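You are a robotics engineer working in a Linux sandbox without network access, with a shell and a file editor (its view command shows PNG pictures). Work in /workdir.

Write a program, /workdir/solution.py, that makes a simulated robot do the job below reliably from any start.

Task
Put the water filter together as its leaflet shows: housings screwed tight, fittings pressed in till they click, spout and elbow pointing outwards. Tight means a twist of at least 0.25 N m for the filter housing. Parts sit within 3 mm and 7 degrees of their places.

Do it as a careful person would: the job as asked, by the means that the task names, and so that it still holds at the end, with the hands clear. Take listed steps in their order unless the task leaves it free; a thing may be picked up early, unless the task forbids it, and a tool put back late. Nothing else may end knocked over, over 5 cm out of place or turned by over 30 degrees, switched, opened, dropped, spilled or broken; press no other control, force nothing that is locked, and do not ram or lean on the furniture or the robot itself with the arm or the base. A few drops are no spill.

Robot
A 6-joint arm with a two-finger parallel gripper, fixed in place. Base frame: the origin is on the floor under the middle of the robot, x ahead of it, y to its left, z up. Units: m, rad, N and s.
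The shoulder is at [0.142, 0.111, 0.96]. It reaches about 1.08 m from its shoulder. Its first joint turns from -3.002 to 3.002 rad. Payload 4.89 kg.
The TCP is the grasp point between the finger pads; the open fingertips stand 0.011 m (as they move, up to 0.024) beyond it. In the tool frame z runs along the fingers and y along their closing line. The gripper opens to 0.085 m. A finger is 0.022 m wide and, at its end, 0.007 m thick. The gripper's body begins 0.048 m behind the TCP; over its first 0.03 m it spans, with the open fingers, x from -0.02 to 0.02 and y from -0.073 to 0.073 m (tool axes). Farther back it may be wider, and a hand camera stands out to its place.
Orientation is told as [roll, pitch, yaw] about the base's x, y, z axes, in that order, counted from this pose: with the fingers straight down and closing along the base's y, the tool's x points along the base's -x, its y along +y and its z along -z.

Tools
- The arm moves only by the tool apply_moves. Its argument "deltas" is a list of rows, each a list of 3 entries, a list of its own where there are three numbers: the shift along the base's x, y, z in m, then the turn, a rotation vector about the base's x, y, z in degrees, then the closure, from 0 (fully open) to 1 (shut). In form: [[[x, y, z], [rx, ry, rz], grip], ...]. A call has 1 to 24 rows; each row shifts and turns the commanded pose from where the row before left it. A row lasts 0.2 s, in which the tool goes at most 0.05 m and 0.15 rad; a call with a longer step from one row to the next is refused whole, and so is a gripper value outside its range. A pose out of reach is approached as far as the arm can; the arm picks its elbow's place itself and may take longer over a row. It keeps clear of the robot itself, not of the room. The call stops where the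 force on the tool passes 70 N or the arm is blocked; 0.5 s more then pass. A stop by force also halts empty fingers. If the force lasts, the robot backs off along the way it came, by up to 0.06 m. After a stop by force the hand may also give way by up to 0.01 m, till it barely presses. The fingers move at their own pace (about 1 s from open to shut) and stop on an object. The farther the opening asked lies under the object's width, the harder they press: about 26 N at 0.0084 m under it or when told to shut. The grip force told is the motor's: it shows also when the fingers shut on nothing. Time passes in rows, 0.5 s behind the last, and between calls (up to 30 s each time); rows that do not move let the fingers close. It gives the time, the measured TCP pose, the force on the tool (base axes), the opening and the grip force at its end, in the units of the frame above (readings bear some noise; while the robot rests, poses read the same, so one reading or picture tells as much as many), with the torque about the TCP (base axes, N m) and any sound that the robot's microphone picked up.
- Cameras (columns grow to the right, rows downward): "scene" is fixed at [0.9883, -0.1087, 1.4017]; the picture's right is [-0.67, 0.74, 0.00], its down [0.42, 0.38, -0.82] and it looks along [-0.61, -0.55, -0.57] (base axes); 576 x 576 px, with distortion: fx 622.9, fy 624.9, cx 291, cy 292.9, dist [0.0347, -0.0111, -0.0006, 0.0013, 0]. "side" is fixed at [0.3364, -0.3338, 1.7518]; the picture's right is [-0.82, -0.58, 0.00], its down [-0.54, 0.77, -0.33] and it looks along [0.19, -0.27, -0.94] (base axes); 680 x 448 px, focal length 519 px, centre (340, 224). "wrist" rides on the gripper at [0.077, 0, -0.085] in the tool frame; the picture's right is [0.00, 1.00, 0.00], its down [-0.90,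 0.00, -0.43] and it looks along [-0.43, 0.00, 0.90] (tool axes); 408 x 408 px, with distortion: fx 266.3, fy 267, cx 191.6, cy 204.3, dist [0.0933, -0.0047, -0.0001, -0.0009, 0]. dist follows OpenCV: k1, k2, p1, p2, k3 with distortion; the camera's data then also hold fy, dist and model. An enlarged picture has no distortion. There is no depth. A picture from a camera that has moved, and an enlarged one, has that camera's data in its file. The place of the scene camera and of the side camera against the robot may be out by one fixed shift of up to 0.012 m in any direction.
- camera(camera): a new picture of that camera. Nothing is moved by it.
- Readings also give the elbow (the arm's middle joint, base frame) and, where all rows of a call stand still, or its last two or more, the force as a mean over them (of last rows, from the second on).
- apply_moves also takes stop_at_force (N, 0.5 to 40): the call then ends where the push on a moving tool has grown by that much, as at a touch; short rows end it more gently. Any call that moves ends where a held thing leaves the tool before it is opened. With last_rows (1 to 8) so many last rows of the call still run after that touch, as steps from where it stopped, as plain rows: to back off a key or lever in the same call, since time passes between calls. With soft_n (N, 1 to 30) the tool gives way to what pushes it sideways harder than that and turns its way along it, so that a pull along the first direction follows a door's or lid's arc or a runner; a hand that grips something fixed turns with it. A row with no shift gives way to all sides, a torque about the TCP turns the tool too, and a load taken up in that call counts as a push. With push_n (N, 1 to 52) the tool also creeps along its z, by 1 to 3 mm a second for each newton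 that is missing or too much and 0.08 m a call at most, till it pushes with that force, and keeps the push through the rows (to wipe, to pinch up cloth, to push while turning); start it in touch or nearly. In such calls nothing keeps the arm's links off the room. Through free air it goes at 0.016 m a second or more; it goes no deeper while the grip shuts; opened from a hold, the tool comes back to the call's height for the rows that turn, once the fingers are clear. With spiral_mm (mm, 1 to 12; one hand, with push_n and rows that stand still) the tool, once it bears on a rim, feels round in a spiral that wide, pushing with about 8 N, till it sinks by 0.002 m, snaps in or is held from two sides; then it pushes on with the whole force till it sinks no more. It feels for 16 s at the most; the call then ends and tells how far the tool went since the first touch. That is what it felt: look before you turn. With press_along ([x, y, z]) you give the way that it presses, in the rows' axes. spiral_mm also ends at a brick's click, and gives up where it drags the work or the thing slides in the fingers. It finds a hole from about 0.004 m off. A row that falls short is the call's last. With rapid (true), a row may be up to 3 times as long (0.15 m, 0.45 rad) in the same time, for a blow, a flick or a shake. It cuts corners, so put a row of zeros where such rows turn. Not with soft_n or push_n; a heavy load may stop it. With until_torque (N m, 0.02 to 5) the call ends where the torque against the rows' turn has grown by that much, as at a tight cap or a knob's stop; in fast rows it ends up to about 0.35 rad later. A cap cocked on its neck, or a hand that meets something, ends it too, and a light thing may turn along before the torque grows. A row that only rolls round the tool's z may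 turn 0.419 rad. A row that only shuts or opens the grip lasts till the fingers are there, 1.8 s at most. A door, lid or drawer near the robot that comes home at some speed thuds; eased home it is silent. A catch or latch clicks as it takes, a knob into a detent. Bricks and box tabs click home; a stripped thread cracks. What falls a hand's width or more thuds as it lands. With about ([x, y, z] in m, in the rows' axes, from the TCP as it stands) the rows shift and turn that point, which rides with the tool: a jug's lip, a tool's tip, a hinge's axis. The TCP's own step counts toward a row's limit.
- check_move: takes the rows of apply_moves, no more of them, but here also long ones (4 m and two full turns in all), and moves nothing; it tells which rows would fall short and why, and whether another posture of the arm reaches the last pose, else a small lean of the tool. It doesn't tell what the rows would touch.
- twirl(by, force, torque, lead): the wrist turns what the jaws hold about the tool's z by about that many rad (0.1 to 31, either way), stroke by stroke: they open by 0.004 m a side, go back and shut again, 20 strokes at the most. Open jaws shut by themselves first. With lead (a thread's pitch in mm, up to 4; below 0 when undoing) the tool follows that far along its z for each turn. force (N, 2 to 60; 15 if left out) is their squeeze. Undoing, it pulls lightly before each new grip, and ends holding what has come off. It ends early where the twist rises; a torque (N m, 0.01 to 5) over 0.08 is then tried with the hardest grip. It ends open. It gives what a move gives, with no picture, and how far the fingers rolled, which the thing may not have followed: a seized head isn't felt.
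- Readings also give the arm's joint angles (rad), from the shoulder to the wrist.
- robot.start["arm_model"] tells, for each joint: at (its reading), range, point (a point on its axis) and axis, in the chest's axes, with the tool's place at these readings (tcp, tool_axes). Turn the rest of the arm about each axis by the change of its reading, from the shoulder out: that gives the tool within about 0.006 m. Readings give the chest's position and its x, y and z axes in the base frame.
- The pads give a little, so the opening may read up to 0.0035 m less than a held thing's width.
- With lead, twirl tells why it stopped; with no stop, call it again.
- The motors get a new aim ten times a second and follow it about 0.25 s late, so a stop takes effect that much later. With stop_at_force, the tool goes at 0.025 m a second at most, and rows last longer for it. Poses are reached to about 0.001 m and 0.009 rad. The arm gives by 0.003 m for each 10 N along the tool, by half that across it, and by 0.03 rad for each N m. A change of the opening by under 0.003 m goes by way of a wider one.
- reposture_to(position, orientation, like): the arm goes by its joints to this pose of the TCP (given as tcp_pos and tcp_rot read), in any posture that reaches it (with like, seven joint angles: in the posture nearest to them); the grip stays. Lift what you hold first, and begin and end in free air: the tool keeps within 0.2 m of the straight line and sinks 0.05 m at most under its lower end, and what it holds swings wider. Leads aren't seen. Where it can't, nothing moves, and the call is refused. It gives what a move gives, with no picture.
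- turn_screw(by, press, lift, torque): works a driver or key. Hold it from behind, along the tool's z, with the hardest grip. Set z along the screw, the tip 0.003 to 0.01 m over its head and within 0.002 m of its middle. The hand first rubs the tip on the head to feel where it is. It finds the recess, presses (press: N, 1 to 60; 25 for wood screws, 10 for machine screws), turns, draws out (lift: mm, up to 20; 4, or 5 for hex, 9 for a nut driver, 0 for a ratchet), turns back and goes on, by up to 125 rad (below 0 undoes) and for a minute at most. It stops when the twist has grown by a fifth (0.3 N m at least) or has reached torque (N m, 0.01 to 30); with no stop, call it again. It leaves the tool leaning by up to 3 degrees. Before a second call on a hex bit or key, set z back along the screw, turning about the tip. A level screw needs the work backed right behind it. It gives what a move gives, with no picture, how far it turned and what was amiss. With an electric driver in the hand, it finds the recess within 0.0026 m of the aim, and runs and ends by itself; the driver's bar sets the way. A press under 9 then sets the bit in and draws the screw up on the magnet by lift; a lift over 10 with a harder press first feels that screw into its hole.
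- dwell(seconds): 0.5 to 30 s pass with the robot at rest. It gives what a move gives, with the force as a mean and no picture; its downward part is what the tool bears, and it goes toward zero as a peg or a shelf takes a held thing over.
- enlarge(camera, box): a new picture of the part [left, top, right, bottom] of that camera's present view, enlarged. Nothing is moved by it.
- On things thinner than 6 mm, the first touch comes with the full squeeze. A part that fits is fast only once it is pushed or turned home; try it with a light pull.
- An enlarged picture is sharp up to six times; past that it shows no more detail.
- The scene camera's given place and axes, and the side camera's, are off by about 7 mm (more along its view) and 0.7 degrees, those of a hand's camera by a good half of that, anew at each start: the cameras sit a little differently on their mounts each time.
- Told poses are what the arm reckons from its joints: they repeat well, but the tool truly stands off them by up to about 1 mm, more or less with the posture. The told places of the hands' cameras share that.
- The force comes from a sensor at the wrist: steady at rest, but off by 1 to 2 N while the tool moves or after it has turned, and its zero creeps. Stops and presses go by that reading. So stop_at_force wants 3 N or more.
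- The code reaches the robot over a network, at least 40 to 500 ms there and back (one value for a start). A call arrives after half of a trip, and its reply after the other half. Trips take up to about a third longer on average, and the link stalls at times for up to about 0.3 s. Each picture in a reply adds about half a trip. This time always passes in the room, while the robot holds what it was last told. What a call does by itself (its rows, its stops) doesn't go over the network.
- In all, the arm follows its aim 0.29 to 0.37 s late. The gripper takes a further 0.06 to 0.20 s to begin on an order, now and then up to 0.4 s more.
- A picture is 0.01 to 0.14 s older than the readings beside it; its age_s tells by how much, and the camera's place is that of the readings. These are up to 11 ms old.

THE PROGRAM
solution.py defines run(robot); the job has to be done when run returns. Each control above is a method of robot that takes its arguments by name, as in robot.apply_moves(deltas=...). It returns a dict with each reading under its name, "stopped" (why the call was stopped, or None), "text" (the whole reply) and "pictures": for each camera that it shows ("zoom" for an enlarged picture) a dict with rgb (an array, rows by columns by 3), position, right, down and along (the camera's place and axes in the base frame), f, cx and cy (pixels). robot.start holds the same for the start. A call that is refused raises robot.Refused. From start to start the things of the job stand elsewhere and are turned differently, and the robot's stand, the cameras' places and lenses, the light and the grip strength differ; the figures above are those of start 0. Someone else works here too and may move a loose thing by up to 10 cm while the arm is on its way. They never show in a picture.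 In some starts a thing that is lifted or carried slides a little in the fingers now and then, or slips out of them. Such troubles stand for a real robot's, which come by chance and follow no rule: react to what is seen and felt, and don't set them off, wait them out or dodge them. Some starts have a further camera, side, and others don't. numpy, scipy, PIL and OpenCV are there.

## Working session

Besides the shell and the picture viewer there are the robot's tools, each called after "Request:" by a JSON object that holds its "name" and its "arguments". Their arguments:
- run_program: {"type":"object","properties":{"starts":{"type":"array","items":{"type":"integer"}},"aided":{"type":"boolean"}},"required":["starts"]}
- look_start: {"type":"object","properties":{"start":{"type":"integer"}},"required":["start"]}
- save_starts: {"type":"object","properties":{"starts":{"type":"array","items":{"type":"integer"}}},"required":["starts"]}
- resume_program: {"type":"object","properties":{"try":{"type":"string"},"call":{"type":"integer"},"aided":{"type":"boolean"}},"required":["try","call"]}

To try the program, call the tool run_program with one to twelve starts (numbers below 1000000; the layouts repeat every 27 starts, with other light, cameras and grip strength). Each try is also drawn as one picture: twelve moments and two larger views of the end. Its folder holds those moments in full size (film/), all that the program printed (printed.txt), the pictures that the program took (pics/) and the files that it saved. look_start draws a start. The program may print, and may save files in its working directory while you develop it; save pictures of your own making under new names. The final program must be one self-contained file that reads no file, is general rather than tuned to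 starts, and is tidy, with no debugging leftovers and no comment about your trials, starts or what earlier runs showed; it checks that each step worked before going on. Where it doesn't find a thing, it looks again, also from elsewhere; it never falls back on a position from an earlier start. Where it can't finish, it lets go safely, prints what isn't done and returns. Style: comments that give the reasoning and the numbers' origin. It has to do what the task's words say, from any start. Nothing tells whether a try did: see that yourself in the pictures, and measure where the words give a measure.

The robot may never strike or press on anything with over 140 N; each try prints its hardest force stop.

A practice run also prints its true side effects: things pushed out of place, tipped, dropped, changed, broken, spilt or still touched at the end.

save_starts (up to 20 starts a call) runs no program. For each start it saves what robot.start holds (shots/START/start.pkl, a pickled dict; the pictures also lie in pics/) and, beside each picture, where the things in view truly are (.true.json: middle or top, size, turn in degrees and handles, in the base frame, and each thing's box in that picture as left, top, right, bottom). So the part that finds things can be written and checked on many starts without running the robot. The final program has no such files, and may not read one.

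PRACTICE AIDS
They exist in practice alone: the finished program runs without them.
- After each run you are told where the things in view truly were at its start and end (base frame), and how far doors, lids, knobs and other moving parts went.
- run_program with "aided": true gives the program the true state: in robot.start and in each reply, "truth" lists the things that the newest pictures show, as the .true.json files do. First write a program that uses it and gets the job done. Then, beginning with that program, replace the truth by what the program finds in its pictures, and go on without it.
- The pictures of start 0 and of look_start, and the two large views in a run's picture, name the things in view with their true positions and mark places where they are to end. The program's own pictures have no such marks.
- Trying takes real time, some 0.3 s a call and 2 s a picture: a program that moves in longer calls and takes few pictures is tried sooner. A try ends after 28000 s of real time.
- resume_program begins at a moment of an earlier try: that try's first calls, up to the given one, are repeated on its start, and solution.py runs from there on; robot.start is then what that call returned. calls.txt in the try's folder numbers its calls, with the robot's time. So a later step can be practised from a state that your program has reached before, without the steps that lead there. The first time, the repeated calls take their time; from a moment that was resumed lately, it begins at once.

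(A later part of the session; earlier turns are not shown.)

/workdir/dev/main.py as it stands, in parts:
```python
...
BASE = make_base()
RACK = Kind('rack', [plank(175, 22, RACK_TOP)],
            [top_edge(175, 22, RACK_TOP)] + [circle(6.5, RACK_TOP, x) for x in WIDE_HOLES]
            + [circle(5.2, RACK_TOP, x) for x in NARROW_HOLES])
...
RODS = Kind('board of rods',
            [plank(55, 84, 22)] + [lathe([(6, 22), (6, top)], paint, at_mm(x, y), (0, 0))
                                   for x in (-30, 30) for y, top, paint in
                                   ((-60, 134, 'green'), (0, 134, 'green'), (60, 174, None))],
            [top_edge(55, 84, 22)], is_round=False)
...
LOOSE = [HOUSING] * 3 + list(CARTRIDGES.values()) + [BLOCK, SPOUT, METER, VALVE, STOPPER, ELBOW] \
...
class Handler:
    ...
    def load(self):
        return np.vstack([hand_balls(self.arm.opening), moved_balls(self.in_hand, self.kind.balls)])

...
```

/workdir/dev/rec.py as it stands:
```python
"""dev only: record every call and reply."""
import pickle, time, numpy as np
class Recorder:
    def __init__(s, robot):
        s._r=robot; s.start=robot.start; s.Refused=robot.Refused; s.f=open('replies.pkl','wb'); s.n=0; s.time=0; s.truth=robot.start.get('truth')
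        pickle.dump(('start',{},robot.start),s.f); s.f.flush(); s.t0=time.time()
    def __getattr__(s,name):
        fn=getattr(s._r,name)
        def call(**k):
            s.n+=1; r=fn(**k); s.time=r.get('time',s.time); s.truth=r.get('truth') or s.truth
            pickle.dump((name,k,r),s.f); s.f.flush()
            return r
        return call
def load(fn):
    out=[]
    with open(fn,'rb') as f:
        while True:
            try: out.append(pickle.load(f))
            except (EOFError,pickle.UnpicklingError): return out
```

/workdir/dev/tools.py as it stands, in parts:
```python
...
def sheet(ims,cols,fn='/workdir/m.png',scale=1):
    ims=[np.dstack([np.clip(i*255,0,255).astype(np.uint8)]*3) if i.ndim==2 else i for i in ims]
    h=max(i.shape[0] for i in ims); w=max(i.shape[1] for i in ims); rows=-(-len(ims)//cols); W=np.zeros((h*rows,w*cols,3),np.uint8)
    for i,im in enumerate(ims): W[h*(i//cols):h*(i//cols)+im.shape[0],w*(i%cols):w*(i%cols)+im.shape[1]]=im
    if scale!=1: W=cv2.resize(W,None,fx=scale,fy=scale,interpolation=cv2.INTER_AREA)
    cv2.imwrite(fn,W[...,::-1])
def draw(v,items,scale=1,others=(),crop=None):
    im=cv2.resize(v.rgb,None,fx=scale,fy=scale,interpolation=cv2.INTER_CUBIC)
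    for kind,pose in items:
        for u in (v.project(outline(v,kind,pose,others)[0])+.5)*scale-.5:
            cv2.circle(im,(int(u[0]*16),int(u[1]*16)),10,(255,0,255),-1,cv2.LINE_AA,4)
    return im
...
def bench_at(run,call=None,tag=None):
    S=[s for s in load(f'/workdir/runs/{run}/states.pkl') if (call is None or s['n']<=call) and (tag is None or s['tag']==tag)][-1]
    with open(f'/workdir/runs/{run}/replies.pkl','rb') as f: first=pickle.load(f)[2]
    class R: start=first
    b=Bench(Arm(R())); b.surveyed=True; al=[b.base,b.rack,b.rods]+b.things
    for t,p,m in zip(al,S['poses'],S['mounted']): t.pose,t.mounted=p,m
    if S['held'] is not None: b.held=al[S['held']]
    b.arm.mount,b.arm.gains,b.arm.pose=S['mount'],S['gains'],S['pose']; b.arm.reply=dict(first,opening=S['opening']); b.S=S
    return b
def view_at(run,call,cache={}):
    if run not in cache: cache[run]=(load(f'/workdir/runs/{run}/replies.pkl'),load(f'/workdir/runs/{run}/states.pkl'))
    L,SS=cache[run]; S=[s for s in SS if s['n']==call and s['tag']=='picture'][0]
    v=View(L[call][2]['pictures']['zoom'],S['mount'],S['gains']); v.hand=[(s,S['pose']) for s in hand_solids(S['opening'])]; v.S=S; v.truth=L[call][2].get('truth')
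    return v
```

Request:
{"name": "run_program", "arguments": {"starts": [0,1,2,6], "aided": true}}

```text
start 0: the program ran to its end; ended at 1190 s after 577 calls; force stops 0; side effects: none; picture: runs/014_start0/film.png
truly, at the start (base frame, m): filter base middle [0.462, -0.661, 0.771], turned 1.0 degrees; housing seal middle [0.439, -0.829, 0.743], turned -57.0 degrees; sediment cartridge middle [0.626, -0.461, 0.789], turned -9.0 degrees; cartridge bung middle [0.538, -0.524, 0.749], turned 61.0 degrees; housing seal middle [0.35, -0.812, 0.743], turned -27.0 degrees; carbon cartridge middle [0.674, -0.726, 0.789], turned 112.0 degrees; cartridge bung middle [0.485, -0.821, 0.749], turned 136.0 degrees; housing seal middle [0.216, -0.825, 0.743], turned -139.0 degrees; mineral cartridge middle [0.733, -0.547, 0.789], turned -125.0 degrees; cartridge bung middle [0.297, -0.646, 0.749], turned -169.0 degrees; filter housing middle [0.135, -0.508, 0.809], turned -10.0 degrees; filter housing middle [0.204, -0.644, 0.809], turned 75.0 degrees; filter housing middle [0.226, -0.728, 0.809], turned -9.0 degrees; inlet elbow middle [0.639, -0.595, 0.749], turned -80.0 degrees; pressure meter middle [0.264, -0.56, 0.76], turned -112.0 degrees; flush stopper middle [0.287, -0.812, 0.756], turned 102.0 degrees
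truly, at the end (base frame, m): filter base middle [0.461, -0.659, 0.771], turned 0.0 degrees; housing seal middle [0.549, -0.632, 0.771], turned 18.0 degrees; sediment cartridge middle [0.374, -0.632, 0.837], turned -41.0 degrees; cartridge bung middle [0.374, -0.633, 0.886], turned 68.0 degrees; housing seal middle [0.373, -0.633, 0.771], turned -55.0 degrees; carbon cartridge middle [0.461, -0.633, 0.837], turned 92.0 degrees; cartridge bung middle [0.549, -0.633, 0.886], turned 84.0 degrees; housing seal middle [0.461, -0.633, 0.771], turned -167.0 degrees; mineral cartridge middle [0.55, -0.633, 0.837], turned -141.0 degrees; cartridge bung middle [0.461, -0.633, 0.886], turned 161.0 degrees; filter housing middle [0.461, -0.632, 0.844], turned 9.0 degrees; filter housing middle [0.262, -0.574, 0.768], turned -76.0 degrees; filter housing middle [0.373, -0.633, 0.844], turned -2.0 degrees; inlet elbow middle [0.639, -0.595, 0.749], turned -80.0 degrees; pressure meter middle [0.248, -0.534, 0.752], turned -158.0 degrees; flush stopper middle [0.287, -0.812, 0.756], turned 102.0 degrees
bung: the bung is not where it was
bung: it is nowhere to be seen
housing: stopped in row 7: the held thing left the tool; the commanded pose is now the measured one
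housing: found no way to take it
housing: found no way to take it
housing: found no way to take it
housing: found no way to take it
housing: found no way to take it
housing: found no way to take it
housing: found no way to take it
housing: found no way to take it
housing: found no way to take it
housing: found no way to take it
housing: found no way to take it
housing: found no way to take it
Not done: housing, pressure meter, flush stopper, valve, spout, inlet elbow
sim 1190 real 1059

start 1: the program ran to its end; ended at 2636 s after 1309 calls; force stops 0; side effects: filter elbow on the floor; picture: runs/014_start1/film.png
truly, at the start (base frame, m): filter base middle [0.559, 0.507, 0.771], turned -88.0 degrees; housing seal middle [0.691, 0.583, 0.743], turned 170.0 degrees; sediment cartridge middle [0.523, 0.686, 0.789], turned 107.0 degrees; cartridge bung middle [0.55, 0.755, 0.749], turned -71.0 degrees; housing seal middle [0.701, 0.493, 0.743], turned 93.0 degrees; carbon cartridge middle [0.601, 0.698, 0.789], turned -174.0 degrees; cartridge bung middle [0.36, 0.742, 0.749], turned 150.0 degrees; housing seal middle [0.722, 0.338, 0.743], turned 175.0 degrees; mineral cartridge middle [0.426, 0.744, 0.789], turned 175.0 degrees; cartridge bung middle [0.677, 0.421, 0.749], turned -85.0 degrees; filter housing middle [0.476, 0.283, 0.809], turned -66.0 degrees; filter housing middle [0.38, 0.253, 0.809], turned -97.0 degrees; filter housing middle [0.623, 0.298, 0.809], turned -113.0 degrees; inlet elbow middle [0.34, 0.592, 0.749], turned 121.0 degrees; pressure meter middle [0.451, 0.356, 0.76], turned 15.0 degrees; flush stopper middle [0.334, 0.41, 0.756], turned 116.0 degrees
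truly, at the end (base frame, m): filter base middle [0.559, 0.506, 0.771], turned -89.0 degrees; housing seal middle [0.583, 0.595, 0.771], turned 169.0 degrees; sediment cartridge middle [0.584, 0.595, 0.837], turned 94.0 degrees; cartridge bung middle [0.588, 0.419, 0.886], turned -87.0 degrees; housing seal middle [0.585, 0.507, 0.771], turned 91.0 degrees; carbon cartridge middle [0.586, 0.507, 0.837], turned 171.0 degrees; cartridge bung middle [0.584, 0.595, 0.886], turned 119.0 degrees; housing seal middle [0.588, 0.419, 0.771], turned -126.0 degrees; mineral cartridge middle [0.588, 0.419, 0.837], turned 152.0 degrees; cartridge bung middle [0.586, 0.507, 0.886], turned -176.0 degrees; filter housing middle [0.588, 0.419, 0.844], turned -60.0 degrees; filter housing middle [0.586, 0.507, 0.844], turned -88.0 degrees; filter housing middle [0.584, 0.595, 0.844], turned -114.0 degrees; inlet elbow middle [-0.89, 1.439, 0.009], turned -174.0 degrees; pressure meter middle [0.517, 0.56, 0.789], turned -26.0 degrees; flush stopper middle [0.519, 0.505, 0.785], turned 85.0 degrees
inlet elbow: it does not enter its seat
inlet elbow: it met nothing where its seat should be
inlet elbow: the inlet elbow is not where it was
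inlet elbow: it is nowhere to be seen
inlet elbow: it is nowhere to be seen
inlet elbow: it is nowhere to be seen
inlet elbow: it is nowhere to be seen
inlet elbow: it is nowhere to be seen
inlet elbow: it is nowhere to be seen
inlet elbow: it is nowhere to be seen
Not done: inlet elbow
sim 2636 real 2292

start 2: the program ran to its end; ended at 1298 s after 727 calls; force stops 0; side effects: filter rest tipped; filter spout on the floor; filter rest was pushed out of place; picture: runs/014_start2/film.png
truly, at the start (base frame, m): filter base middle [0.445, -0.65, 0.771], turned 180.0 degrees; housing seal middle [0.505, -0.831, 0.743], turned 113.0 degrees; sediment cartridge middle [0.63, -0.716, 0.789], turned 53.0 degrees; cartridge bung middle [0.721, -0.69, 0.749], turned 65.0 degrees; housing seal middle [0.402, -0.795, 0.743], turned 16.0 degrees; carbon cartridge middle [0.685, -0.549, 0.789], turned -131.0 degrees; cartridge bung middle [0.405, -0.436, 0.749], turned 126.0 degrees; housing seal middle [0.251, -0.833, 0.743], turned 87.0 degrees; mineral cartridge middle [0.698, -0.468, 0.789], turned -160.0 degrees; cartridge bung middle [0.491, -0.553, 0.749], turned 27.0 degrees; filter housing middle [0.2, -0.485, 0.809], turned -174.0 degrees; filter housing middle [0.219, -0.586, 0.809], turned -69.0 degrees; filter housing middle [0.171, -0.69, 0.809], turned -3.0 degrees; inlet elbow middle [0.243, -0.732, 0.749], turned -24.0 degrees; pressure meter middle [0.302, -0.766, 0.76], turned 37.0 degrees; flush stopper middle [0.604, -0.462, 0.763], turned 151.0 degrees
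truly, at the end (base frame, m): filter base middle [0.445, -0.649, 0.771], turned 180.0 degrees; housing seal middle [0.357, -0.675, 0.771], turned 109.0 degrees; sediment cartridge middle [0.532, -0.677, 0.837], turned 48.0 degrees; cartridge bung middle [0.357, -0.676, 0.886], turned 40.0 degrees; housing seal middle [0.533, -0.676, 0.771], turned 30.0 degrees; carbon cartridge middle [0.445, -0.676, 0.837], turned -160.0 degrees; cartridge bung middle [0.533, -0.676, 0.886], turned 155.0 degrees; housing seal middle [0.445, -0.675, 0.771], turned 102.0 degrees; mineral cartridge middle [0.357, -0.676, 0.837], turned 178.0 degrees; cartridge bung middle [0.445, -0.676, 0.886], turned 29.0 degrees; filter housing middle [0.357, -0.675, 0.844], turned -156.0 degrees; filter housing middle [0.533, -0.676, 0.844], turned -59.0 degrees; filter housing middle [0.445, -0.676, 0.844], turned 17.0 degrees; inlet elbow middle [0.243, -0.732, 0.749], turned -24.0 degrees; pressure meter middle [0.5, -0.609, 0.789], turned -8.0 degrees; flush stopper middle [0.445, -0.609, 0.785], turned 149.0 degrees
spout: the spout is not where it was
spout: the spout is not where it was
spout: the spout is not where it was
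spout: the spout is not where it was
spout: out of reach
spout: out of reach
spout: out of reach
spout: out of reach
spout: out of reach
spout: out of reach
spout: out of reach
Not done: spout, inlet elbow
sim 1298 real 1269

start 6: the program ran to its end; ended at 1334 s after 516 calls; force stops 0; side effects: none; picture: runs/014_start6/film.png
truly, at the start (base frame, m): filter base middle [0.486, -0.603, 0.771], turned -179.0 degrees; housing seal middle [0.491, -0.751, 0.743], turned -113.0 degrees; sediment cartridge middle [0.526, -0.497, 0.789], turned -94.0 degrees; cartridge bung middle [0.502, -0.383, 0.749], turned 31.0 degrees; housing seal middle [0.398, -0.743, 0.743], turned 140.0 degrees; carbon cartridge middle [0.772, -0.776, 0.789], turned -39.0 degrees; cartridge bung middle [0.627, -0.438, 0.761], turned -102.0 degrees; housing seal middle [0.258, -0.77, 0.743], turned -60.0 degrees; mineral cartridge middle [0.752, -0.517, 0.789], turned 120.0 degrees; cartridge bung middle [0.361, -0.407, 0.749], turned -77.0 degrees; filter housing middle [0.28, -0.558, 0.809], turned 179.0 degrees; filter housing middle [0.218, -0.65, 0.809], turned 163.0 degrees; filter housing middle [0.173, -0.466, 0.809], turned -160.0 degrees; inlet elbow middle [0.688, -0.479, 0.749], turned 124.0 degrees; pressure meter middle [0.303, -0.684, 0.76], turned -33.0 degrees; flush stopper middle [0.297, -0.504, 0.756], turned -169.0 degrees
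truly, at the end (base frame, m): filter base middle [0.487, -0.602, 0.771], turned -180.0 degrees; housing seal middle [0.486, -0.629, 0.771], turned -111.0 degrees; sediment cartridge middle [0.575, -0.629, 0.837], turned -95.0 degrees; cartridge bung middle [0.574, -0.629, 0.886], turned 47.0 degrees; housing seal middle [0.574, -0.628, 0.771], turned 155.0 degrees; carbon cartridge middle [0.487, -0.629, 0.837], turned -54.0 degrees; cartridge bung middle [0.399, -0.63, 0.886], turned -130.0 degrees; housing seal middle [0.399, -0.629, 0.771], turned -29.0 degrees; mineral cartridge middle [0.399, -0.63, 0.837], turned 94.0 degrees; cartridge bung middle [0.486, -0.628, 0.886], turned -46.0 degrees; filter housing middle [0.399, -0.629, 0.844], turned -171.0 degrees; filter housing middle [0.487, -0.629, 0.844], turned -169.0 degrees; filter housing middle [0.575, -0.628, 0.844], turned -138.0 degrees; inlet elbow middle [0.605, -0.561, 0.79], turned -178.0 degrees; pressure meter middle [0.541, -0.562, 0.789], turned -102.0 degrees; flush stopper middle [0.486, -0.562, 0.785], turned 177.0 degrees
inlet elbow: out of reach
The filter is assembled.
sim 1333 real 1154
```

```bash
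cd /workdir; cat > dev/lg.sh <<'E'
# usage: lg.sh run from to
awk -v a=$2 -v b=$3 '$1>=a && $1<=b' /workdir/runs/$1/log.txt | grep -v "INIT" | cut -c1-165 | sed 's/filter //; s/cartridge/cart/g; s/  */ /g'
E
sh dev/lg.sh 014_start0 220 450 | grep -v "sight\|MOUNT"
```

```text
 220 431 inspect ok best 0.98 err[-1.8 1.1 0.3] tilt 0/0
 225 446 study bung True best 0.98 moved[0.3 0.1 0.0]err[-0.7 0.1 0.5] tilt 0/0
 225 446 take bung cost 1.6 0,0,0,-10 lean 0,0 play 0.006 -> ('carbon cart', '[0.0 0.0 89.0]')
 234 465 hover [-0.3 0.1] open 21.6/21.8 settle [-0.3 -0.3 -0.0] [0.1 -0.1 0.0] scores 0.94 0.82 err[-1.3 -0.1 -0.5] tilt 0/0
 237 471 watch best 0.82 slid [-0.0 -0.0 -0.0] [0.2 0.1 0.2] open 21.6 err[-0.7 -0.2 -0.6] tilt 0/1
 240 477 press 8 left [0.5 0.2 -1.0] F [-0.2 0.6 0.5] []
 244 483 inspect ok best 0.95 err[-0.9 1.0 0.3] tilt 0/0
 249 496 study bung False best 0.43 [485.1 -821.7 749.5]
 249 496 TROUBLE in advance the bung is not where it was
 260 512 search; lost: ['bung']
 290 545 search; lost: ['bung']
 321 588 search; lost: ['bung']
 352 628 search; lost: ['bung']
 352 628 TROUBLE in advance it is nowhere to be seen
 383 671 search; lost: []
 387 684 study bung True best 0.97 moved[0.4 0.3 -0.0]err[-0.8 0.8 0.5] tilt 62/62
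 387 684 take bung cost 0.8 0,0,-75,-7 lean 13,13 play 0.006 -> ('rack', '[258.4 210.0 5.0]')
 395 700 hover [-1.3 -0.7] open 21.6/21.8 settle [0.6 -0.6 -0.0] [0.1 -0.4 -0.3] scores 0.60 0.70 err[-1.5 -0.5 -0.5] tilt 62/62
 398 708 watch best 0.54 slid [0.0 0.3 0.1] [-0.0 -1.0 1.1] open 21.6 err[-1.5 -0.2 -0.0] tilt 61/62
 400 712 press 4.0 left [-0.2 0.3 -0.3] F [-0.4 -0.1 0.3] []
 407 728 study bung True best 0.96 moved[0.1 0.0 -0.0]err[-0.2 0.5 0.2] tilt 62/61
 407 728 take bung cost 4.4 0,0,-75,10 lean 13,75 play 0.006 -> ('mineral cart', '[0.0 0.0 89.0]')
 416 747 hover [-0.6 0.3] open 21.6/21.8 settle [-0.1 -0.2 -0.0] [0.0 -0.5 -2.1] scores 0.69 0.63 err[-0.9 0.4 0.2] tilt 61/62
 420 756 watch best 0.81 slid [0.1 -0.3 -0.1] [-3.1 -1.8 -0.6] open 21.6 err[-1.1 -0.1 -0.6] tilt 4/2
 423 762 press 8 left [0.5 0.2 -1.0] F [0.1 -0.1 0.4] []
 427 769 inspect ok best 0.96 err[-1.9 0.8 0.3] tilt 0/0
 431 779 study housing True best 0.90 moved[0.3 -0.1 0.0]err[-0.6 0.3 -0.5] tilt 0/0
 431 779 take housing cost 0.0 0,0,0,0 lean 0,0 play 0.006 -> ('base', '[-88.0 27.0 41.0]')
 439 793 hover [-0.0 -0.1] open 56.2/56.3 settle [-0.3 0.5 0.0] [0.6 -0.1 0.0] scores 0.80 0.88 err[-0.9 -0.3 -0.5] tilt 1/0
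 441 797 TROUBLE in bring stopped in row 7: the held thing left the tool; the commanded pose is now the measured one
```

```bash
cd /workdir; sh dev/lg.sh 014_start6 285 520 | grep -v "MOUNT"
```

```text
 285 621 watch best 0.84 slid [-0.1 0.1 -0.0] [0.1 0.1 -0.0] open 56.0 err[-0.4 1.4 -0.7] tilt 0/1
 286 621 sight [-0.2 -0.5]
 288 628 press 4 left [-0.1 0.2 0.2] F [0.5 0.0 -1.9] []
 289 690 twirl 12.444 7 the twist at the wrist rose to the torque asked for z -4.5 
 291 693 screwed
 293 695 sight [0.0 0.6]
 293 695 inspect ok best 0.79 err[0.4 -0.3 -0.5] tilt 0/0
 297 706 study housing True best 0.92 moved[0.2 -0.1 0.0]err[0.9 0.6 -0.5] tilt 0/0
 297 706 take housing cost 0.0 0,0,0,0 lean 0,0 play 0.006 -> ('base', '[0.0 27.0 41.0]')
 305 723 hover [-0.6 0.1] open 56.0/56.3 settle [-0.5 0.6 -0.0] [0.3 0.0 0.2] scores 0.84 0.89 err[0.8 0.3 -0.5] tilt 0/0
 308 729 watch best 0.87 slid [-0.0 -0.0 -0.2] [0.1 0.1 -0.4] open 56.0 err[0.5 0.8 -0.9] tilt 0/0
 309 729 sight [0.2 -0.0]
 313 741 watch best 0.88 slid [-0.0 -0.1 0.0] [-0.0 0.1 -0.4] open 56.0 err[-0.1 0.7 -0.1] tilt 0/0
 314 741 sight [0.1 -0.7]
 316 748 press 4 left [-0.4 0.4 0.1] F [-0.1 3.4 1.0] []
 317 811 twirl 12.723 7 the twist at the wrist rose to the torque asked for z -5.1 
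 319 814 screwed
 321 817 sight [0.4 0.3]
 321 817 inspect ok best 0.89 err[0.4 -0.0 -0.5] tilt 0/0
 325 827 study housing True best 0.89 moved[-0.3 -0.3 0.0]err[0.6 0.6 -0.5] tilt 0/0
 325 827 take housing cost 0.0 0,0,0,0 lean 0,0 play 0.006 -> ('base', '[88.0 27.0 41.0]')
 333 844 hover [-0.1 0.4] open 56.0/56.3 settle [0.1 0.0 0.0] [0.5 0.0 -0.2] scores 0.81 0.91 err[0.6 1.0 -0.5] tilt 0/0
 336 849 watch best 0.87 slid [-0.1 -0.1 -0.0] [-0.1 0.1 0.3] open 56.0 err[0.6 0.6 -0.3] tilt 0/0
 337 849 sight [0.3 0.5]
 341 861 watch best 0.84 slid [-0.1 0.1 0.1] [0.1 0.1 -0.2] open 56.0 err[0.2 0.6 -0.4] tilt 0/0
 342 861 sight [0.4 0.4]
 344 867 press 4 left [-0.8 -0.0 -0.0] F [0.0 -0.4 0.7] []
 345 928 twirl 12.793 7 the twist at the wrist rose to the torque asked for z -5.5 
 347 932 screwed
 349 934 sight [0.5 0.6]
 349 934 inspect ok best 0.72 err[0.5 -0.8 -0.5] tilt 0/0
 353 945 study pressure meter True best 0.89 moved[-0.2 -0.2 -0.0]err[1.1 0.7 -0.5] tilt 0/0
 353 945 take pressure meter cost 0.4 0,0,-8,-4 lean 8,8 play 0.006 -> ('base', '[-55.0 -40.0 29.0]')
 361 960 hover [-0.1 0.3] open 32.3/33.0 settle [-0.4 0.1 0.0] [0.3 0.4 -0.4] scores 0.84 0.78 err[0.5 1.1 -0.5] tilt 0/0
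 364 969 watch best 0.92 slid [-0.2 -0.3 -0.3] [-0.2 0.2 -1.9] open 32.3 err[1.3 1.1 0.0] tilt 0/1
 365 969 sight [0.7 -0.1]
 367 977 press 10 left [-0.0 -0.5 -0.2] F [0.1 -0.4 0.8] ['snap']
 371 983 sight [0.7 0.1]
 371 983 inspect ok best 0.94 err[0.1 1.1 -0.5] tilt 0/0
 376 998 study flush stopper True best 0.83 moved[-0.5 -0.0 0.0]err[0.4 0.8 -0.0] tilt 0/0
 376 998 take flush stopper cost 1.4 0,0,-15,-4 lean 15,15 play 0.006 -> ('base', '[0.0 -40.0 29.0]')
 384 1016 hover [-0.1 0.6] open 17.9/18.4 settle [0.0 0.2 0.0] [-0.5 -0.3 -0.3] scores 0.87 0.59 err[0.3 1.6 0.0] tilt 1/0
 387 1022 watch best 0.69 slid [0.1 0.0 0.0] [-0.6 -0.1 1.1] open 17.9 err[1.3 1.0 -0.2] tilt 1/0
 388 1022 sight [1.0 0.5]
 390 1030 press 10 left [-0.4 0.4 0.1] F [-0.2 0.5 0.5] ['snap']
 394 1037 sight [0.7 0.6]
 394 1037 inspect ok best 0.87 err[0.1 -0.0 0.0] tilt 0/0
 398 1048 study valve True best 0.89 moved[-0.2 -0.4 0.0]
 398 1048 take valve cost 1.0 0,0,-8,-4 lean 8,8 play 0.006 -> ('base', '[55.0 -40.0 29.0]')
 407 1069 hover [-0.3 0.0] open 26.4/27.0 settle [0.4 -0.3 -0.0] [-0.1 -0.1 0.5] scores 0.79 0.64 
 410 1078 watch best 0.77 slid [0.1 0.1 -0.2] [-0.7 -0.4 -1.6] open 26.4 
 411 1078 sight [0.7 1.2]
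 413 1086 press 10 left [-0.2 -0.6 -0.2] F [-0.7 -0.2 0.9] ['snap']
 417 1092 sight [0.7 1.5]
 417 1092 inspect ok best 0.84 
 421 1103 study spout True best 0.83 moved[-0.1 -0.1 -0.1]
 421 1103 take spout cost 1.0 0,180,-30,0 lean 32,30 play 0.006 -> ('base', '[110.0 -40.0 29.0]')
 430 1124 hover [1.2 -1.1] open 12.0/12.0 settle [-0.2 0.3 0.2] [0.5 0.3 -0.1] scores 0.84 0.84 
 433 1132 watch best 0.86 slid [0.3 -0.1 0.0] [-0.1 -0.2 -0.0] open 12.0 
 434 1132 sight [0.6 1.8]
 436 1141 press 10 left [0.9 -0.1 -0.3] F [2.4 -0.3 -0.1] ['snap']
 440 1148 sight [0.9 0.9]
 442 1153 sight [-0.9 -0.8]
 445 1162 sight [0.2 1.6]
 445 1162 inspect ok best 0.88 
 449 1172 study inlet elbow True best 0.84 moved[0.1 0.5 0.0]err[1.6 -0.5 0.4] tilt 90/90
 449 1172 take inlet elbow cost 2.5 1,90,-60,0 lean 30,60 play 0.006 -> ('rack', '[104.0 0.0 6.8]')
 457 1191 hover [-0.2 -0.3] open 35.5/37.5 settle [0.5 -0.8 0.0] [-0.0 -0.0 0.2] scores 0.71 0.59 err[2.0 -0.6 0.5] tilt 90/90
 460 1202 TROUBLE in bring out of reach
 469 1227 study inlet elbow True best 0.77 moved[0.9 0.7 -1.5]err[1.7 -0.1 -0.5] tilt 91/90
 469 1227 take inlet elbow cost 2.8 1,270,75,-4 lean 16,75 play 0.006 -> ('rack', '[0.0 0.0 6.8]')
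 477 1244 hover [-0.3 0.1] open 35.5/37.5 settle [0.6 -0.7 -0.0] [-0.4 0.1 -0.4] scores 0.78 0.65 err[2.0 -0.7 -0.5] tilt 91/90
 481 1256 watch best 0.73 slid [-0.2 -0.1 -0.6] [0.1 0.0 -0.0] open 35.5 err[-1.0 0.8 -0.3] tilt 0/1
 482 1256 sight [-1.2 -0.7]
 484 1263 press 6 left [-0.6 -1.0 0.4] F [0.1 -0.2 0.6] []
 491 1279 study inlet elbow True best 0.88 moved[1.5 1.3 0.0]err[-0.6 1.6 0.6] tilt 0/0
 491 1279 take inlet elbow cost 1.4 1,270,-15,0 lean 15,15 play 0.006 -> ('base', '[-110.0 -40.0 29.0]')
 500 1301 hover [-0.3 -0.4] open 35.5/37.5 settle [-0.6 1.2 -0.0] [-0.1 -0.1 -0.2] scores 0.87 0.61 err[-0.5 2.4 -0.4] tilt 0/0
 503 1309 watch best 0.53 slid [-0.1 0.3 -0.2] [3.4 0.3 -0.1] open 35.5 err[2.0 1.5 0.2] tilt 3/0
 504 1309 sight [1.1 -0.5]
 506 1317 press 10 left [-0.7 -0.3 0.0] F [-0.3 0.0 1.1] ['snap']
 510 1324 sight [0.8 -0.5]
 510 1324 inspect ok best 0.85 err[0.9 1.3 -0.7] tilt 0/0
```

View /workdir/runs/014_start6/film.png

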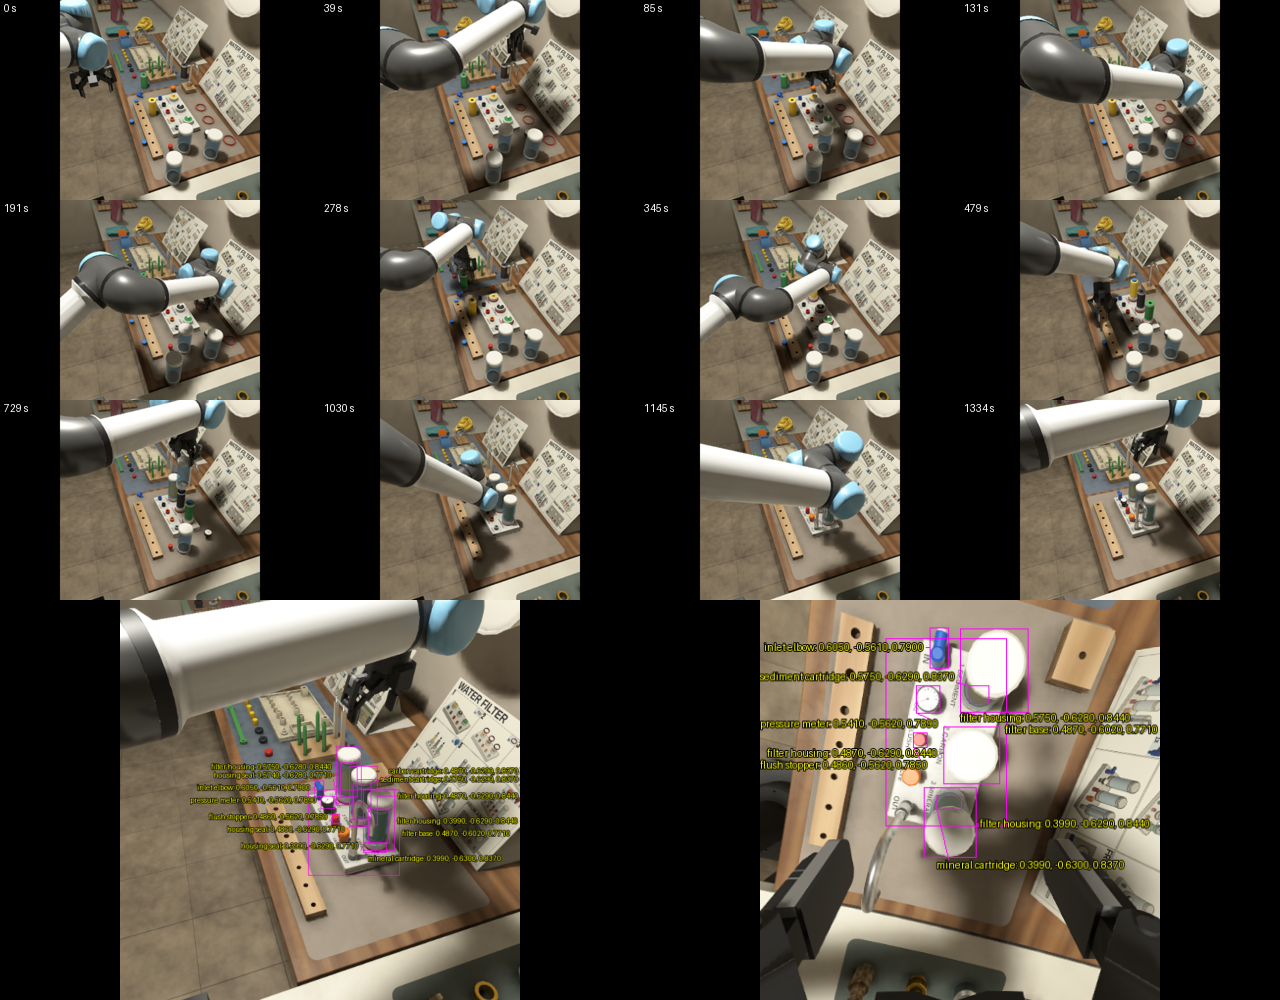

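```bash
cd /workdir; sh dev/lg.sh 014_start2 395 730 | grep -v "MOUNT\|sight" | head -40; echo; sh dev/lg.sh 014_start1 400 720 | grep -v "MOUNT" | head -70
```

```text
 397 853 inspect ok best 0.83 err[-0.2 -0.1 0.0] tilt 0/0
 402 866 study valve True best 0.86 moved[-0.6 -0.7 0.0]
 402 866 take valve cost 1.0 0,0,-15,0 lean 15,15 play 0.006 -> ('base', '[55.0 -40.0 29.0]')
 410 880 hover [0.9 -0.2] open 26.4/27.0 settle [0.3 0.5 0.0] [0.1 0.2 -0.4] scores 0.71 0.62 
 413 884 watch best 0.77 slid [-0.1 -0.1 -0.2] [-0.8 -0.2 -0.8] open 26.4 
 416 891 press 10 left [0.4 -0.3 0.3] F [1.2 -0.7 0.2] ['snap']
 420 896 inspect ok best 0.78 
 425 910 study spout True best 0.84 moved[0.0 0.6 -0.6]
 425 910 take spout cost 1.7 1,200,75,0 lean 26,25 play 0.006 -> ('rack', '[156.0 0.0 6.8]')
 434 927 hover [1.3 -1.0] open 12.4/12.0 settle [0.9 -0.8 0.4] [0.2 -0.5 -1.6] scores 0.77 0.67 
 438 936 watch best 0.55 slid [-0.0 1.2 0.4] [0.8 0.1 0.1] open 12.4 
 441 942 press 6 left [0.2 -0.6 0.4] F [0.4 -0.2 0.4] []
 447 953 study spout False best 0.38 [280.3 -458.3 840.4]
 447 953 TROUBLE in advance the spout is not where it was
 462 970 study spout False best 0.48 [310.0 -541.4 750.0]
 466 978 study spout False best 0.33 [197.7 -322.3 750.0]
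 470 987 study spout False best 0.58 [376.8 -549.5 750.0]
 474 994 study spout False best 0.38 [374.0 -495.7 771.0]
 478 1001 study spout False best 0.36 [196.0 -390.9 750.0]
 478 1001 search; lost: ['spout']
 509 1029 search; lost: []
 513 1040 study spout False best 0.45 [468.8 -689.5 777.5]
 513 1040 TROUBLE in advance the spout is not where it was
 524 1054 search; lost: ['spout']
 559 1089 study spout False best 0.50 [905.7 -651.4 750.0]
 564 1100 study spout False best 0.48 [555.5 -498.2 771.0]
 568 1107 study spout False best 0.49 [366.2 -423.8 750.0]
 572 1114 study spout False best 0.47 [344.2 -423.8 750.0]
 576 1120 study spout False best 0.38 [340.4 -498.9 771.0]
 580 1127 study spout False best 0.45 [363.1 -494.3 771.0]
 580 1127 search; lost: ['spout']
 611 1158 search; lost: []
 616 1172 study spout False best 0.73 [395.0 -693.7 777.5]
 616 1172 TROUBLE in advance the spout is not where it was
 631 1192 study spout False best 0.37 [461.8 -610.8 777.5]
 631 1192 search; lost: ['spout']
 662 1218 search; lost: []
 666 1228 study spout False best 0.45 [469.1 -689.5 777.5]
 666 1228 TROUBLE in advance the spout is not where it was
 677 1242 search; lost: ['spout']

 400 1048 study valve True best 0.85 moved[-0.2 0.1 0.0]
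 400 1048 take valve cost 1.0 0,0,-8,-4 lean 8,8 play 0.006 -> ('base', '[55.0 -40.0 29.0]')
 408 1066 hover [0.1 0.3] open 26.9/27.0 settle [-0.2 0.6 0.0] [-0.2 0.2 -0.5] scores 0.84 0.75 
 411 1072 watch best 0.78 slid [0.0 -0.0 0.1] [-0.0 -0.2 -0.9] open 26.9 
 412 1072 sight [-0.6 0.3]
 414 1080 press 10 left [-0.5 0.6 0.1] F [0.6 0.1 0.5] ['snap']
 418 1086 sight [-0.2 0.3]
 418 1086 inspect ok best 0.82 
 423 1104 study spout True best 0.60 moved[0.1 0.2 -0.2]
 423 1104 take spout cost 1.5 0,180,-38,0 lean 40,38 play 0.006 -> ('base', '[110.0 -40.0 29.0]')
 433 1128 hover [0.6 -2.6] open 12.0/12.0 settle [0.5 -1.1 0.3] [-0.6 -0.2 0.5] scores 0.54 0.64 
 436 1137 watch best 0.80 slid [0.0 0.8 -2.1] [0.8 0.0 -0.1] open 12.0 
 437 1137 sight [-0.8 0.5]
 439 1145 press 10 left [0.1 -2.0 -1.5] F [-1.8 -4.8 0.6] ['snap']
 443 1153 sight [-0.3 0.4]
 443 1153 inspect ok best 0.87 
 447 1165 study inlet elbow True best 0.69 moved[0.1 0.5 0.0]err[1.3 -0.7 0.5] tilt 90/90
 447 1165 take inlet elbow cost 1.8 10,0,90,4 lean 0,0 play 0.006 -> ('rack', '[202.6 251.3 9.4]')
 456 1190 hover [0.7 0.2] open 37.1/40.0 settle [-0.0 -0.5 0.0] [-0.1 0.1 -0.2] scores 0.41 0.41 err[2.0 -1.1 0.5] tilt 90/90
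 460 1202 watch best 0.62 slid [0.1 0.0 -0.1] [0.0 -0.2 0.2] open 37.1 err[-2.0 -0.1 0.5] tilt 90/90
 462 1208 press 4.0 left [0.5 0.5 -0.3] F [-0.4 0.2 0.5] []
 468 1220 study inlet elbow True best 0.85 moved[0.5 0.5 0.0]err[-1.2 0.8 0.2] tilt 90/90
 468 1220 take inlet elbow cost 2.7 1,270,75,-4 lean 15,75 play 0.006 -> ('rack', '[0.0 0.0 6.8]')
 476 1237 hover [-1.1 -0.5] open 35.5/37.5 settle [-0.0 -0.1 -0.0] [-0.1 -0.1 1.1] scores 0.67 0.71 err[-2.1 -0.3 0.2] tilt 90/90
 480 1249 watch best 0.62 slid [-0.0 -0.4 -0.8] [-0.2 -0.2 2.4] open 35.5 err[-1.6 -1.9 1.0] tilt 0/2
 481 1249 sight [0.6 -1.2]
 483 1256 press 6 left [0.4 1.0 1.9] F [-0.3 -0.4 0.8] []
 484 1258 press 18 left [0.4 1.1 1.9] F [0.6 0.1 1.4] []
 491 1274 study inlet elbow True best 0.81 moved[-0.2 0.4 -0.0]err[-1.9 -0.9 2.1] tilt 0/0
 491 1274 take inlet elbow cost 1.3 1,270,-15,0 lean 15,15 play 0.006 -> ('base', '[-110.0 -40.0 29.0]')
 500 1295 hover [0.9 -1.7] open 35.5/37.5 settle [-0.5 -1.4 0.0] [-0.0 0.1 -1.2] scores 0.70 0.42 err[-0.6 -3.8 2.1] tilt 0/0
 503 1304 watch best 0.35 slid [0.0 -0.2 -0.2] [-0.3 0.3 1.2] open 35.5 err[-2.4 1.0 1.4] tilt 0/0
 504 1304 sight [0.5 0.2]
 506 1310 press 10 left [-0.7 0.4 15.0] F [-0.6 0.7 0.3] []
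 508 1312 watch best 0.32 slid [-0.9 0.1 -0.1] [-0.3 5.8 -0.2] open 35.5 err[-2.8 0.9 1.1] tilt 6/0
 509 1312 sight [0.3 0.2]
 511 1318 press 10 left [-0.0 -0.0 15.9] F [-0.4 -0.2 0.5] []
 513 1319 watch best 0.31 slid [0.2 0.0 -0.0] [-0.1 -0.2 -1.0] open 35.5 err[-2.9 1.6 0.5] tilt 0/6
 514 1319 sight [0.4 0.4]
 516 1326 press 10 left [0.3 0.6 15.9] F [-0.6 0.2 0.5] []
 518 1327 watch best 0.31 slid [0.1 0.0 -0.1] [-0.1 0.1 -0.3] open 35.5 err[-2.9 1.7 0.7] tilt 0/6
 519 1327 sight [0.4 0.3]
 521 1333 press 10 left [-0.1 0.4 15.9] F [-1.1 -0.4 0.7] []
 523 1335 watch best 0.31 slid [0.1 0.0 -0.1] [-0.1 0.1 -0.1] open 35.5 err[-3.4 1.7 0.5] tilt 0/6
 524 1335 sight [0.6 0.4]
 526 1341 press 10 left [0.1 1.3 15.8] F [0.0 -0.2 0.8] []
 528 1342 watch best 0.33 slid [0.1 0.0 -0.1] [-0.1 0.2 -0.2] open 35.5 err[-3.2 1.5 1.1] tilt 0/6
 529 1342 sight [0.4 0.3]
 531 1349 press 10 left [-0.7 0.5 15.5] F [-0.2 0.8 1.3] []
 533 1350 watch best 0.34 slid [0.2 0.1 -0.1] [-0.1 0.1 -0.2] open 35.5 err[-3.3 1.1 0.6] tilt 1/6
 534 1350 sight [0.5 0.3]
 536 1356 press 10 left [-0.3 0.6 15.7] F [-0.6 0.2 0.5] []
 538 1358 watch best 0.36 slid [0.1 0.0 -0.1] [-0.1 0.2 -0.3] open 35.5 err[-2.5 1.2 0.6] tilt 0/6
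 539 1358 sight [0.6 0.2]
 541 1364 press 10 left [-0.3 1.3 15.7] F [-0.5 -0.4 1.2] []
 543 1366 watch best 0.37 slid [0.1 -0.0 -0.1] [-0.0 0.1 0.1] open 35.5 err[-2.7 0.8 -0.0] tilt 1/6
 544 1366 sight [0.4 0.2]
 546 1372 press 10 left [-0.6 0.2 15.2] F [-1.1 -0.1 0.9] []
 548 1374 watch best 0.35 slid [0.1 -0.0 -0.1] [0.0 0.1 -0.0] open 35.5 err[-2.4 1.2 1.0] tilt 0/6
 549 1374 sight [0.5 0.3]
 551 1380 press 10 left [-1.3 0.6 12.7] F [-1.6 -0.8 1.8] []
 553 1382 watch best 0.37 slid [0.1 0.0 -0.1] [0.0 0.1 0.1] open 35.5 err[-2.4 0.8 -0.0] tilt 0/7
 554 1382 sight [0.4 0.2]
 556 1388 press 10 left [-1.1 2.1 13.8] F [-1.9 1.8 1.4] []
 558 1390 watch best 0.38 slid [0.1 -0.0 -0.1] [0.0 0.2 0.3] open 35.5 err[-2.0 1.1 0.4] tilt 0/7
 559 1390 sight [0.5 0.4]
 561 1396 press 10 left [-0.2 0.9 15.6] F [-0.7 -0.3 0.8] []
 562 1398 TROUBLE in set_in it does not enter its seat
 571 1425 study inlet elbow True best 0.86 moved[-0.3 0.5 0.0]err[-0.4 -1.8 0.7] tilt 7/0
 571 1425 take inlet elbow cost 1.2 1,270,-15,-7 lean 8,15 play 0.006 -> ('base', '[-110.0 -40.0 29.0]')
```

```bash
cd /workdir/dev; cat > t_pics.py <<'E'
"""t_pics.py run call call ... : the pictures with believed outlines"""
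from tools import *
run=sys.argv[1]; ims=[]
for c in sys.argv[2:]:
    plain=c.endswith('p'); c=int(c.rstrip('p'))
    calls=[s['n'] for s in load(f'/workdir/runs/{run}/states.pkl') if s['tag']=='picture']; c=min(calls,key=lambda n:abs(n-c))
    v=view_at(run,c); S=v.S; kinds=[BASE,RACK,RODS]+LOOSE; items=[]
    for i,(k,p) in enumerate(zip(kinds,S['poses'])):
        if i==S['held']: p=S['pose']@S['in_hand']
        if p is not None and not plain: items.append((k,p))
    im=draw(v,items); im=cv2.resize(im,(440,440),interpolation=cv2.INTER_AREA); cv2.putText(im,'%d %s'%(c,S['caller']),(4,14),0,.5,(0,255,0)); ims.append(im)
sheet(ims,3)
E
python3 t_pics.py 014_start2 432 434 438 439 445 447; sed -n '425,450p' ../runs/014_start2/calls.txt | cut -c1-150; ls ../runs/014_start2/film
```

```text
425 910.4 s enlarge
426 913.8 s apply_moves
427 919.4 s apply_moves
428 920.7 s apply_moves
429 920.8 s enlarge
430 921.0 s enlarge
431 921.9 s apply_moves
432 926.0 s apply_moves
433 927.3 s apply_moves
434 927.6 s enlarge
435 929.2 s apply_moves
436 934.8 s apply_moves
437 935.7 s apply_moves
438 935.8 s enlarge
439 936.1 s enlarge
440 938.1 s apply_moves
441 941.8 s apply_moves
442 943.3 s apply_moves
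443 944.6 s apply_moves
444 948.3 s apply_moves
445 948.4 s enlarge
446 952.8 s apply_moves
447 952.9 s enlarge
448 955.7 s apply_moves
449 955.8 s enlarge
450 955.9 s enlarge
00_0s.png
01_36s.png
02_85s.png
03_121s.png
04_182s.png
05_258s.png
06_324s.png
07_453s.png
08_770s.png
09_1007s.png
10_1120s.png
11_1298s.png
```

View /workdir/m.png

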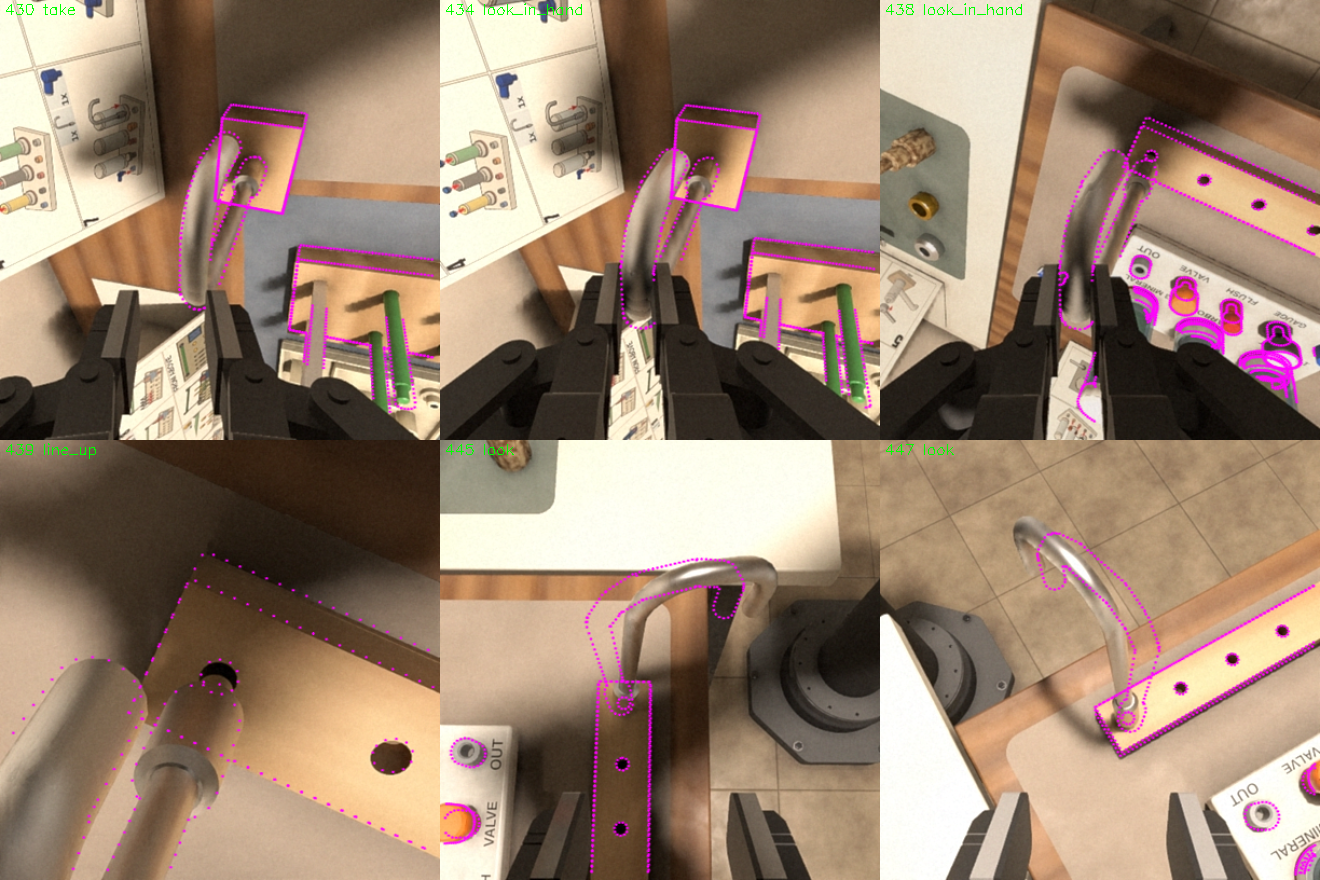

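```bash
cd /workdir/dev; python3 t_pics.py 014_start1 466 476 489 491 496 500 503 504 569; sh lg.sh 014_start1 571 640 | grep -v "sight" | head -30
```

```text
 571 1425 study inlet elbow True best 0.86 moved[-0.3 0.5 0.0]err[-0.4 -1.8 0.7] tilt 7/0
 571 1425 take inlet elbow cost 1.2 1,270,-15,-7 lean 8,15 play 0.006 -> ('base', '[-110.0 -40.0 29.0]')
 580 1446 hover [0.1 -0.1] open 35.5/37.5 settle [-0.9 -0.9 -0.0] [-0.0 0.2 -0.3] scores 0.75 0.64 err[-0.2 -2.7 -0.3] tilt 7/0
 583 1454 watch best 0.37 slid [-0.2 -0.0 -0.1] [-0.1 2.4 -0.2] open 35.5 err[-1.6 1.3 0.2] tilt 2/7
 586 1460 press 10 left [-0.4 0.3 13.9] F [-0.3 0.3 0.8] []
 588 1462 watch best 0.36 slid [0.2 -0.0 -0.1] [-0.1 0.1 0.1] open 35.5 err[-2.0 1.0 -0.7] tilt 0/9
 591 1468 press 10 left [-0.6 0.7 14.0] F [0.4 -0.5 0.1] []
 593 1470 watch best 0.40 slid [0.1 -0.0 -0.1] [0.0 0.2 0.2] open 35.5 err[-1.8 1.8 -0.0] tilt 0/9
 596 1476 press 10 left [-0.6 1.2 14.4] F [-0.4 0.4 0.8] []
 598 1478 watch best 0.37 slid [0.1 -0.0 -0.1] [0.0 0.2 0.2] open 35.5 err[-1.6 1.4 -0.2] tilt 1/9
 601 1484 press 10 left [-0.5 0.4 13.9] F [-1.0 -0.1 0.6] []
 603 1486 watch best 0.38 slid [0.2 -0.0 -0.1] [0.0 0.1 0.2] open 35.5 err[-1.9 1.2 -0.3] tilt 0/10
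 606 1493 press 10 left [-0.9 0.6 12.3] F [-0.6 -0.3 0.4] []
 608 1494 watch best 0.39 slid [0.1 -0.0 -0.1] [0.0 0.1 0.1] open 35.5 err[-1.2 1.4 -0.6] tilt 0/10
 611 1501 press 10 left [-0.9 1.3 13.4] F [-0.8 0.4 1.0] []
 613 1502 watch best 0.40 slid [0.1 -0.0 -0.1] [0.1 0.0 0.2] open 35.5 err[-1.5 0.8 -1.2] tilt 1/9
 616 1509 press 10 left [-0.0 0.3 13.9] F [-1.0 -0.2 0.5] []
 618 1510 watch best 0.42 slid [0.1 -0.0 -0.1] [-0.0 0.3 0.1] open 35.5 err[-0.7 0.9 -1.0] tilt 1/9
 621 1517 press 10 left [0.3 0.1 13.9] F [-0.4 0.1 1.6] []
 623 1518 watch best 0.41 slid [0.1 -0.0 -0.1] [0.0 0.0 0.1] open 35.5 err[-0.5 0.9 -0.8] tilt 0/10
 626 1525 press 10 left [-0.6 -0.5 12.4] F [-1.0 -0.7 0.5] []
 628 1527 watch best 0.41 slid [0.1 -0.0 -0.0] [-0.0 0.0 -0.0] open 35.5 err[-0.9 1.5 -1.1] tilt 0/11
 631 1535 press 10 left [0.2 -0.0 0.6] F [0.6 -0.5 0.9] []
 632 1538 TROUBLE in press it met nothing where its seat should be
```

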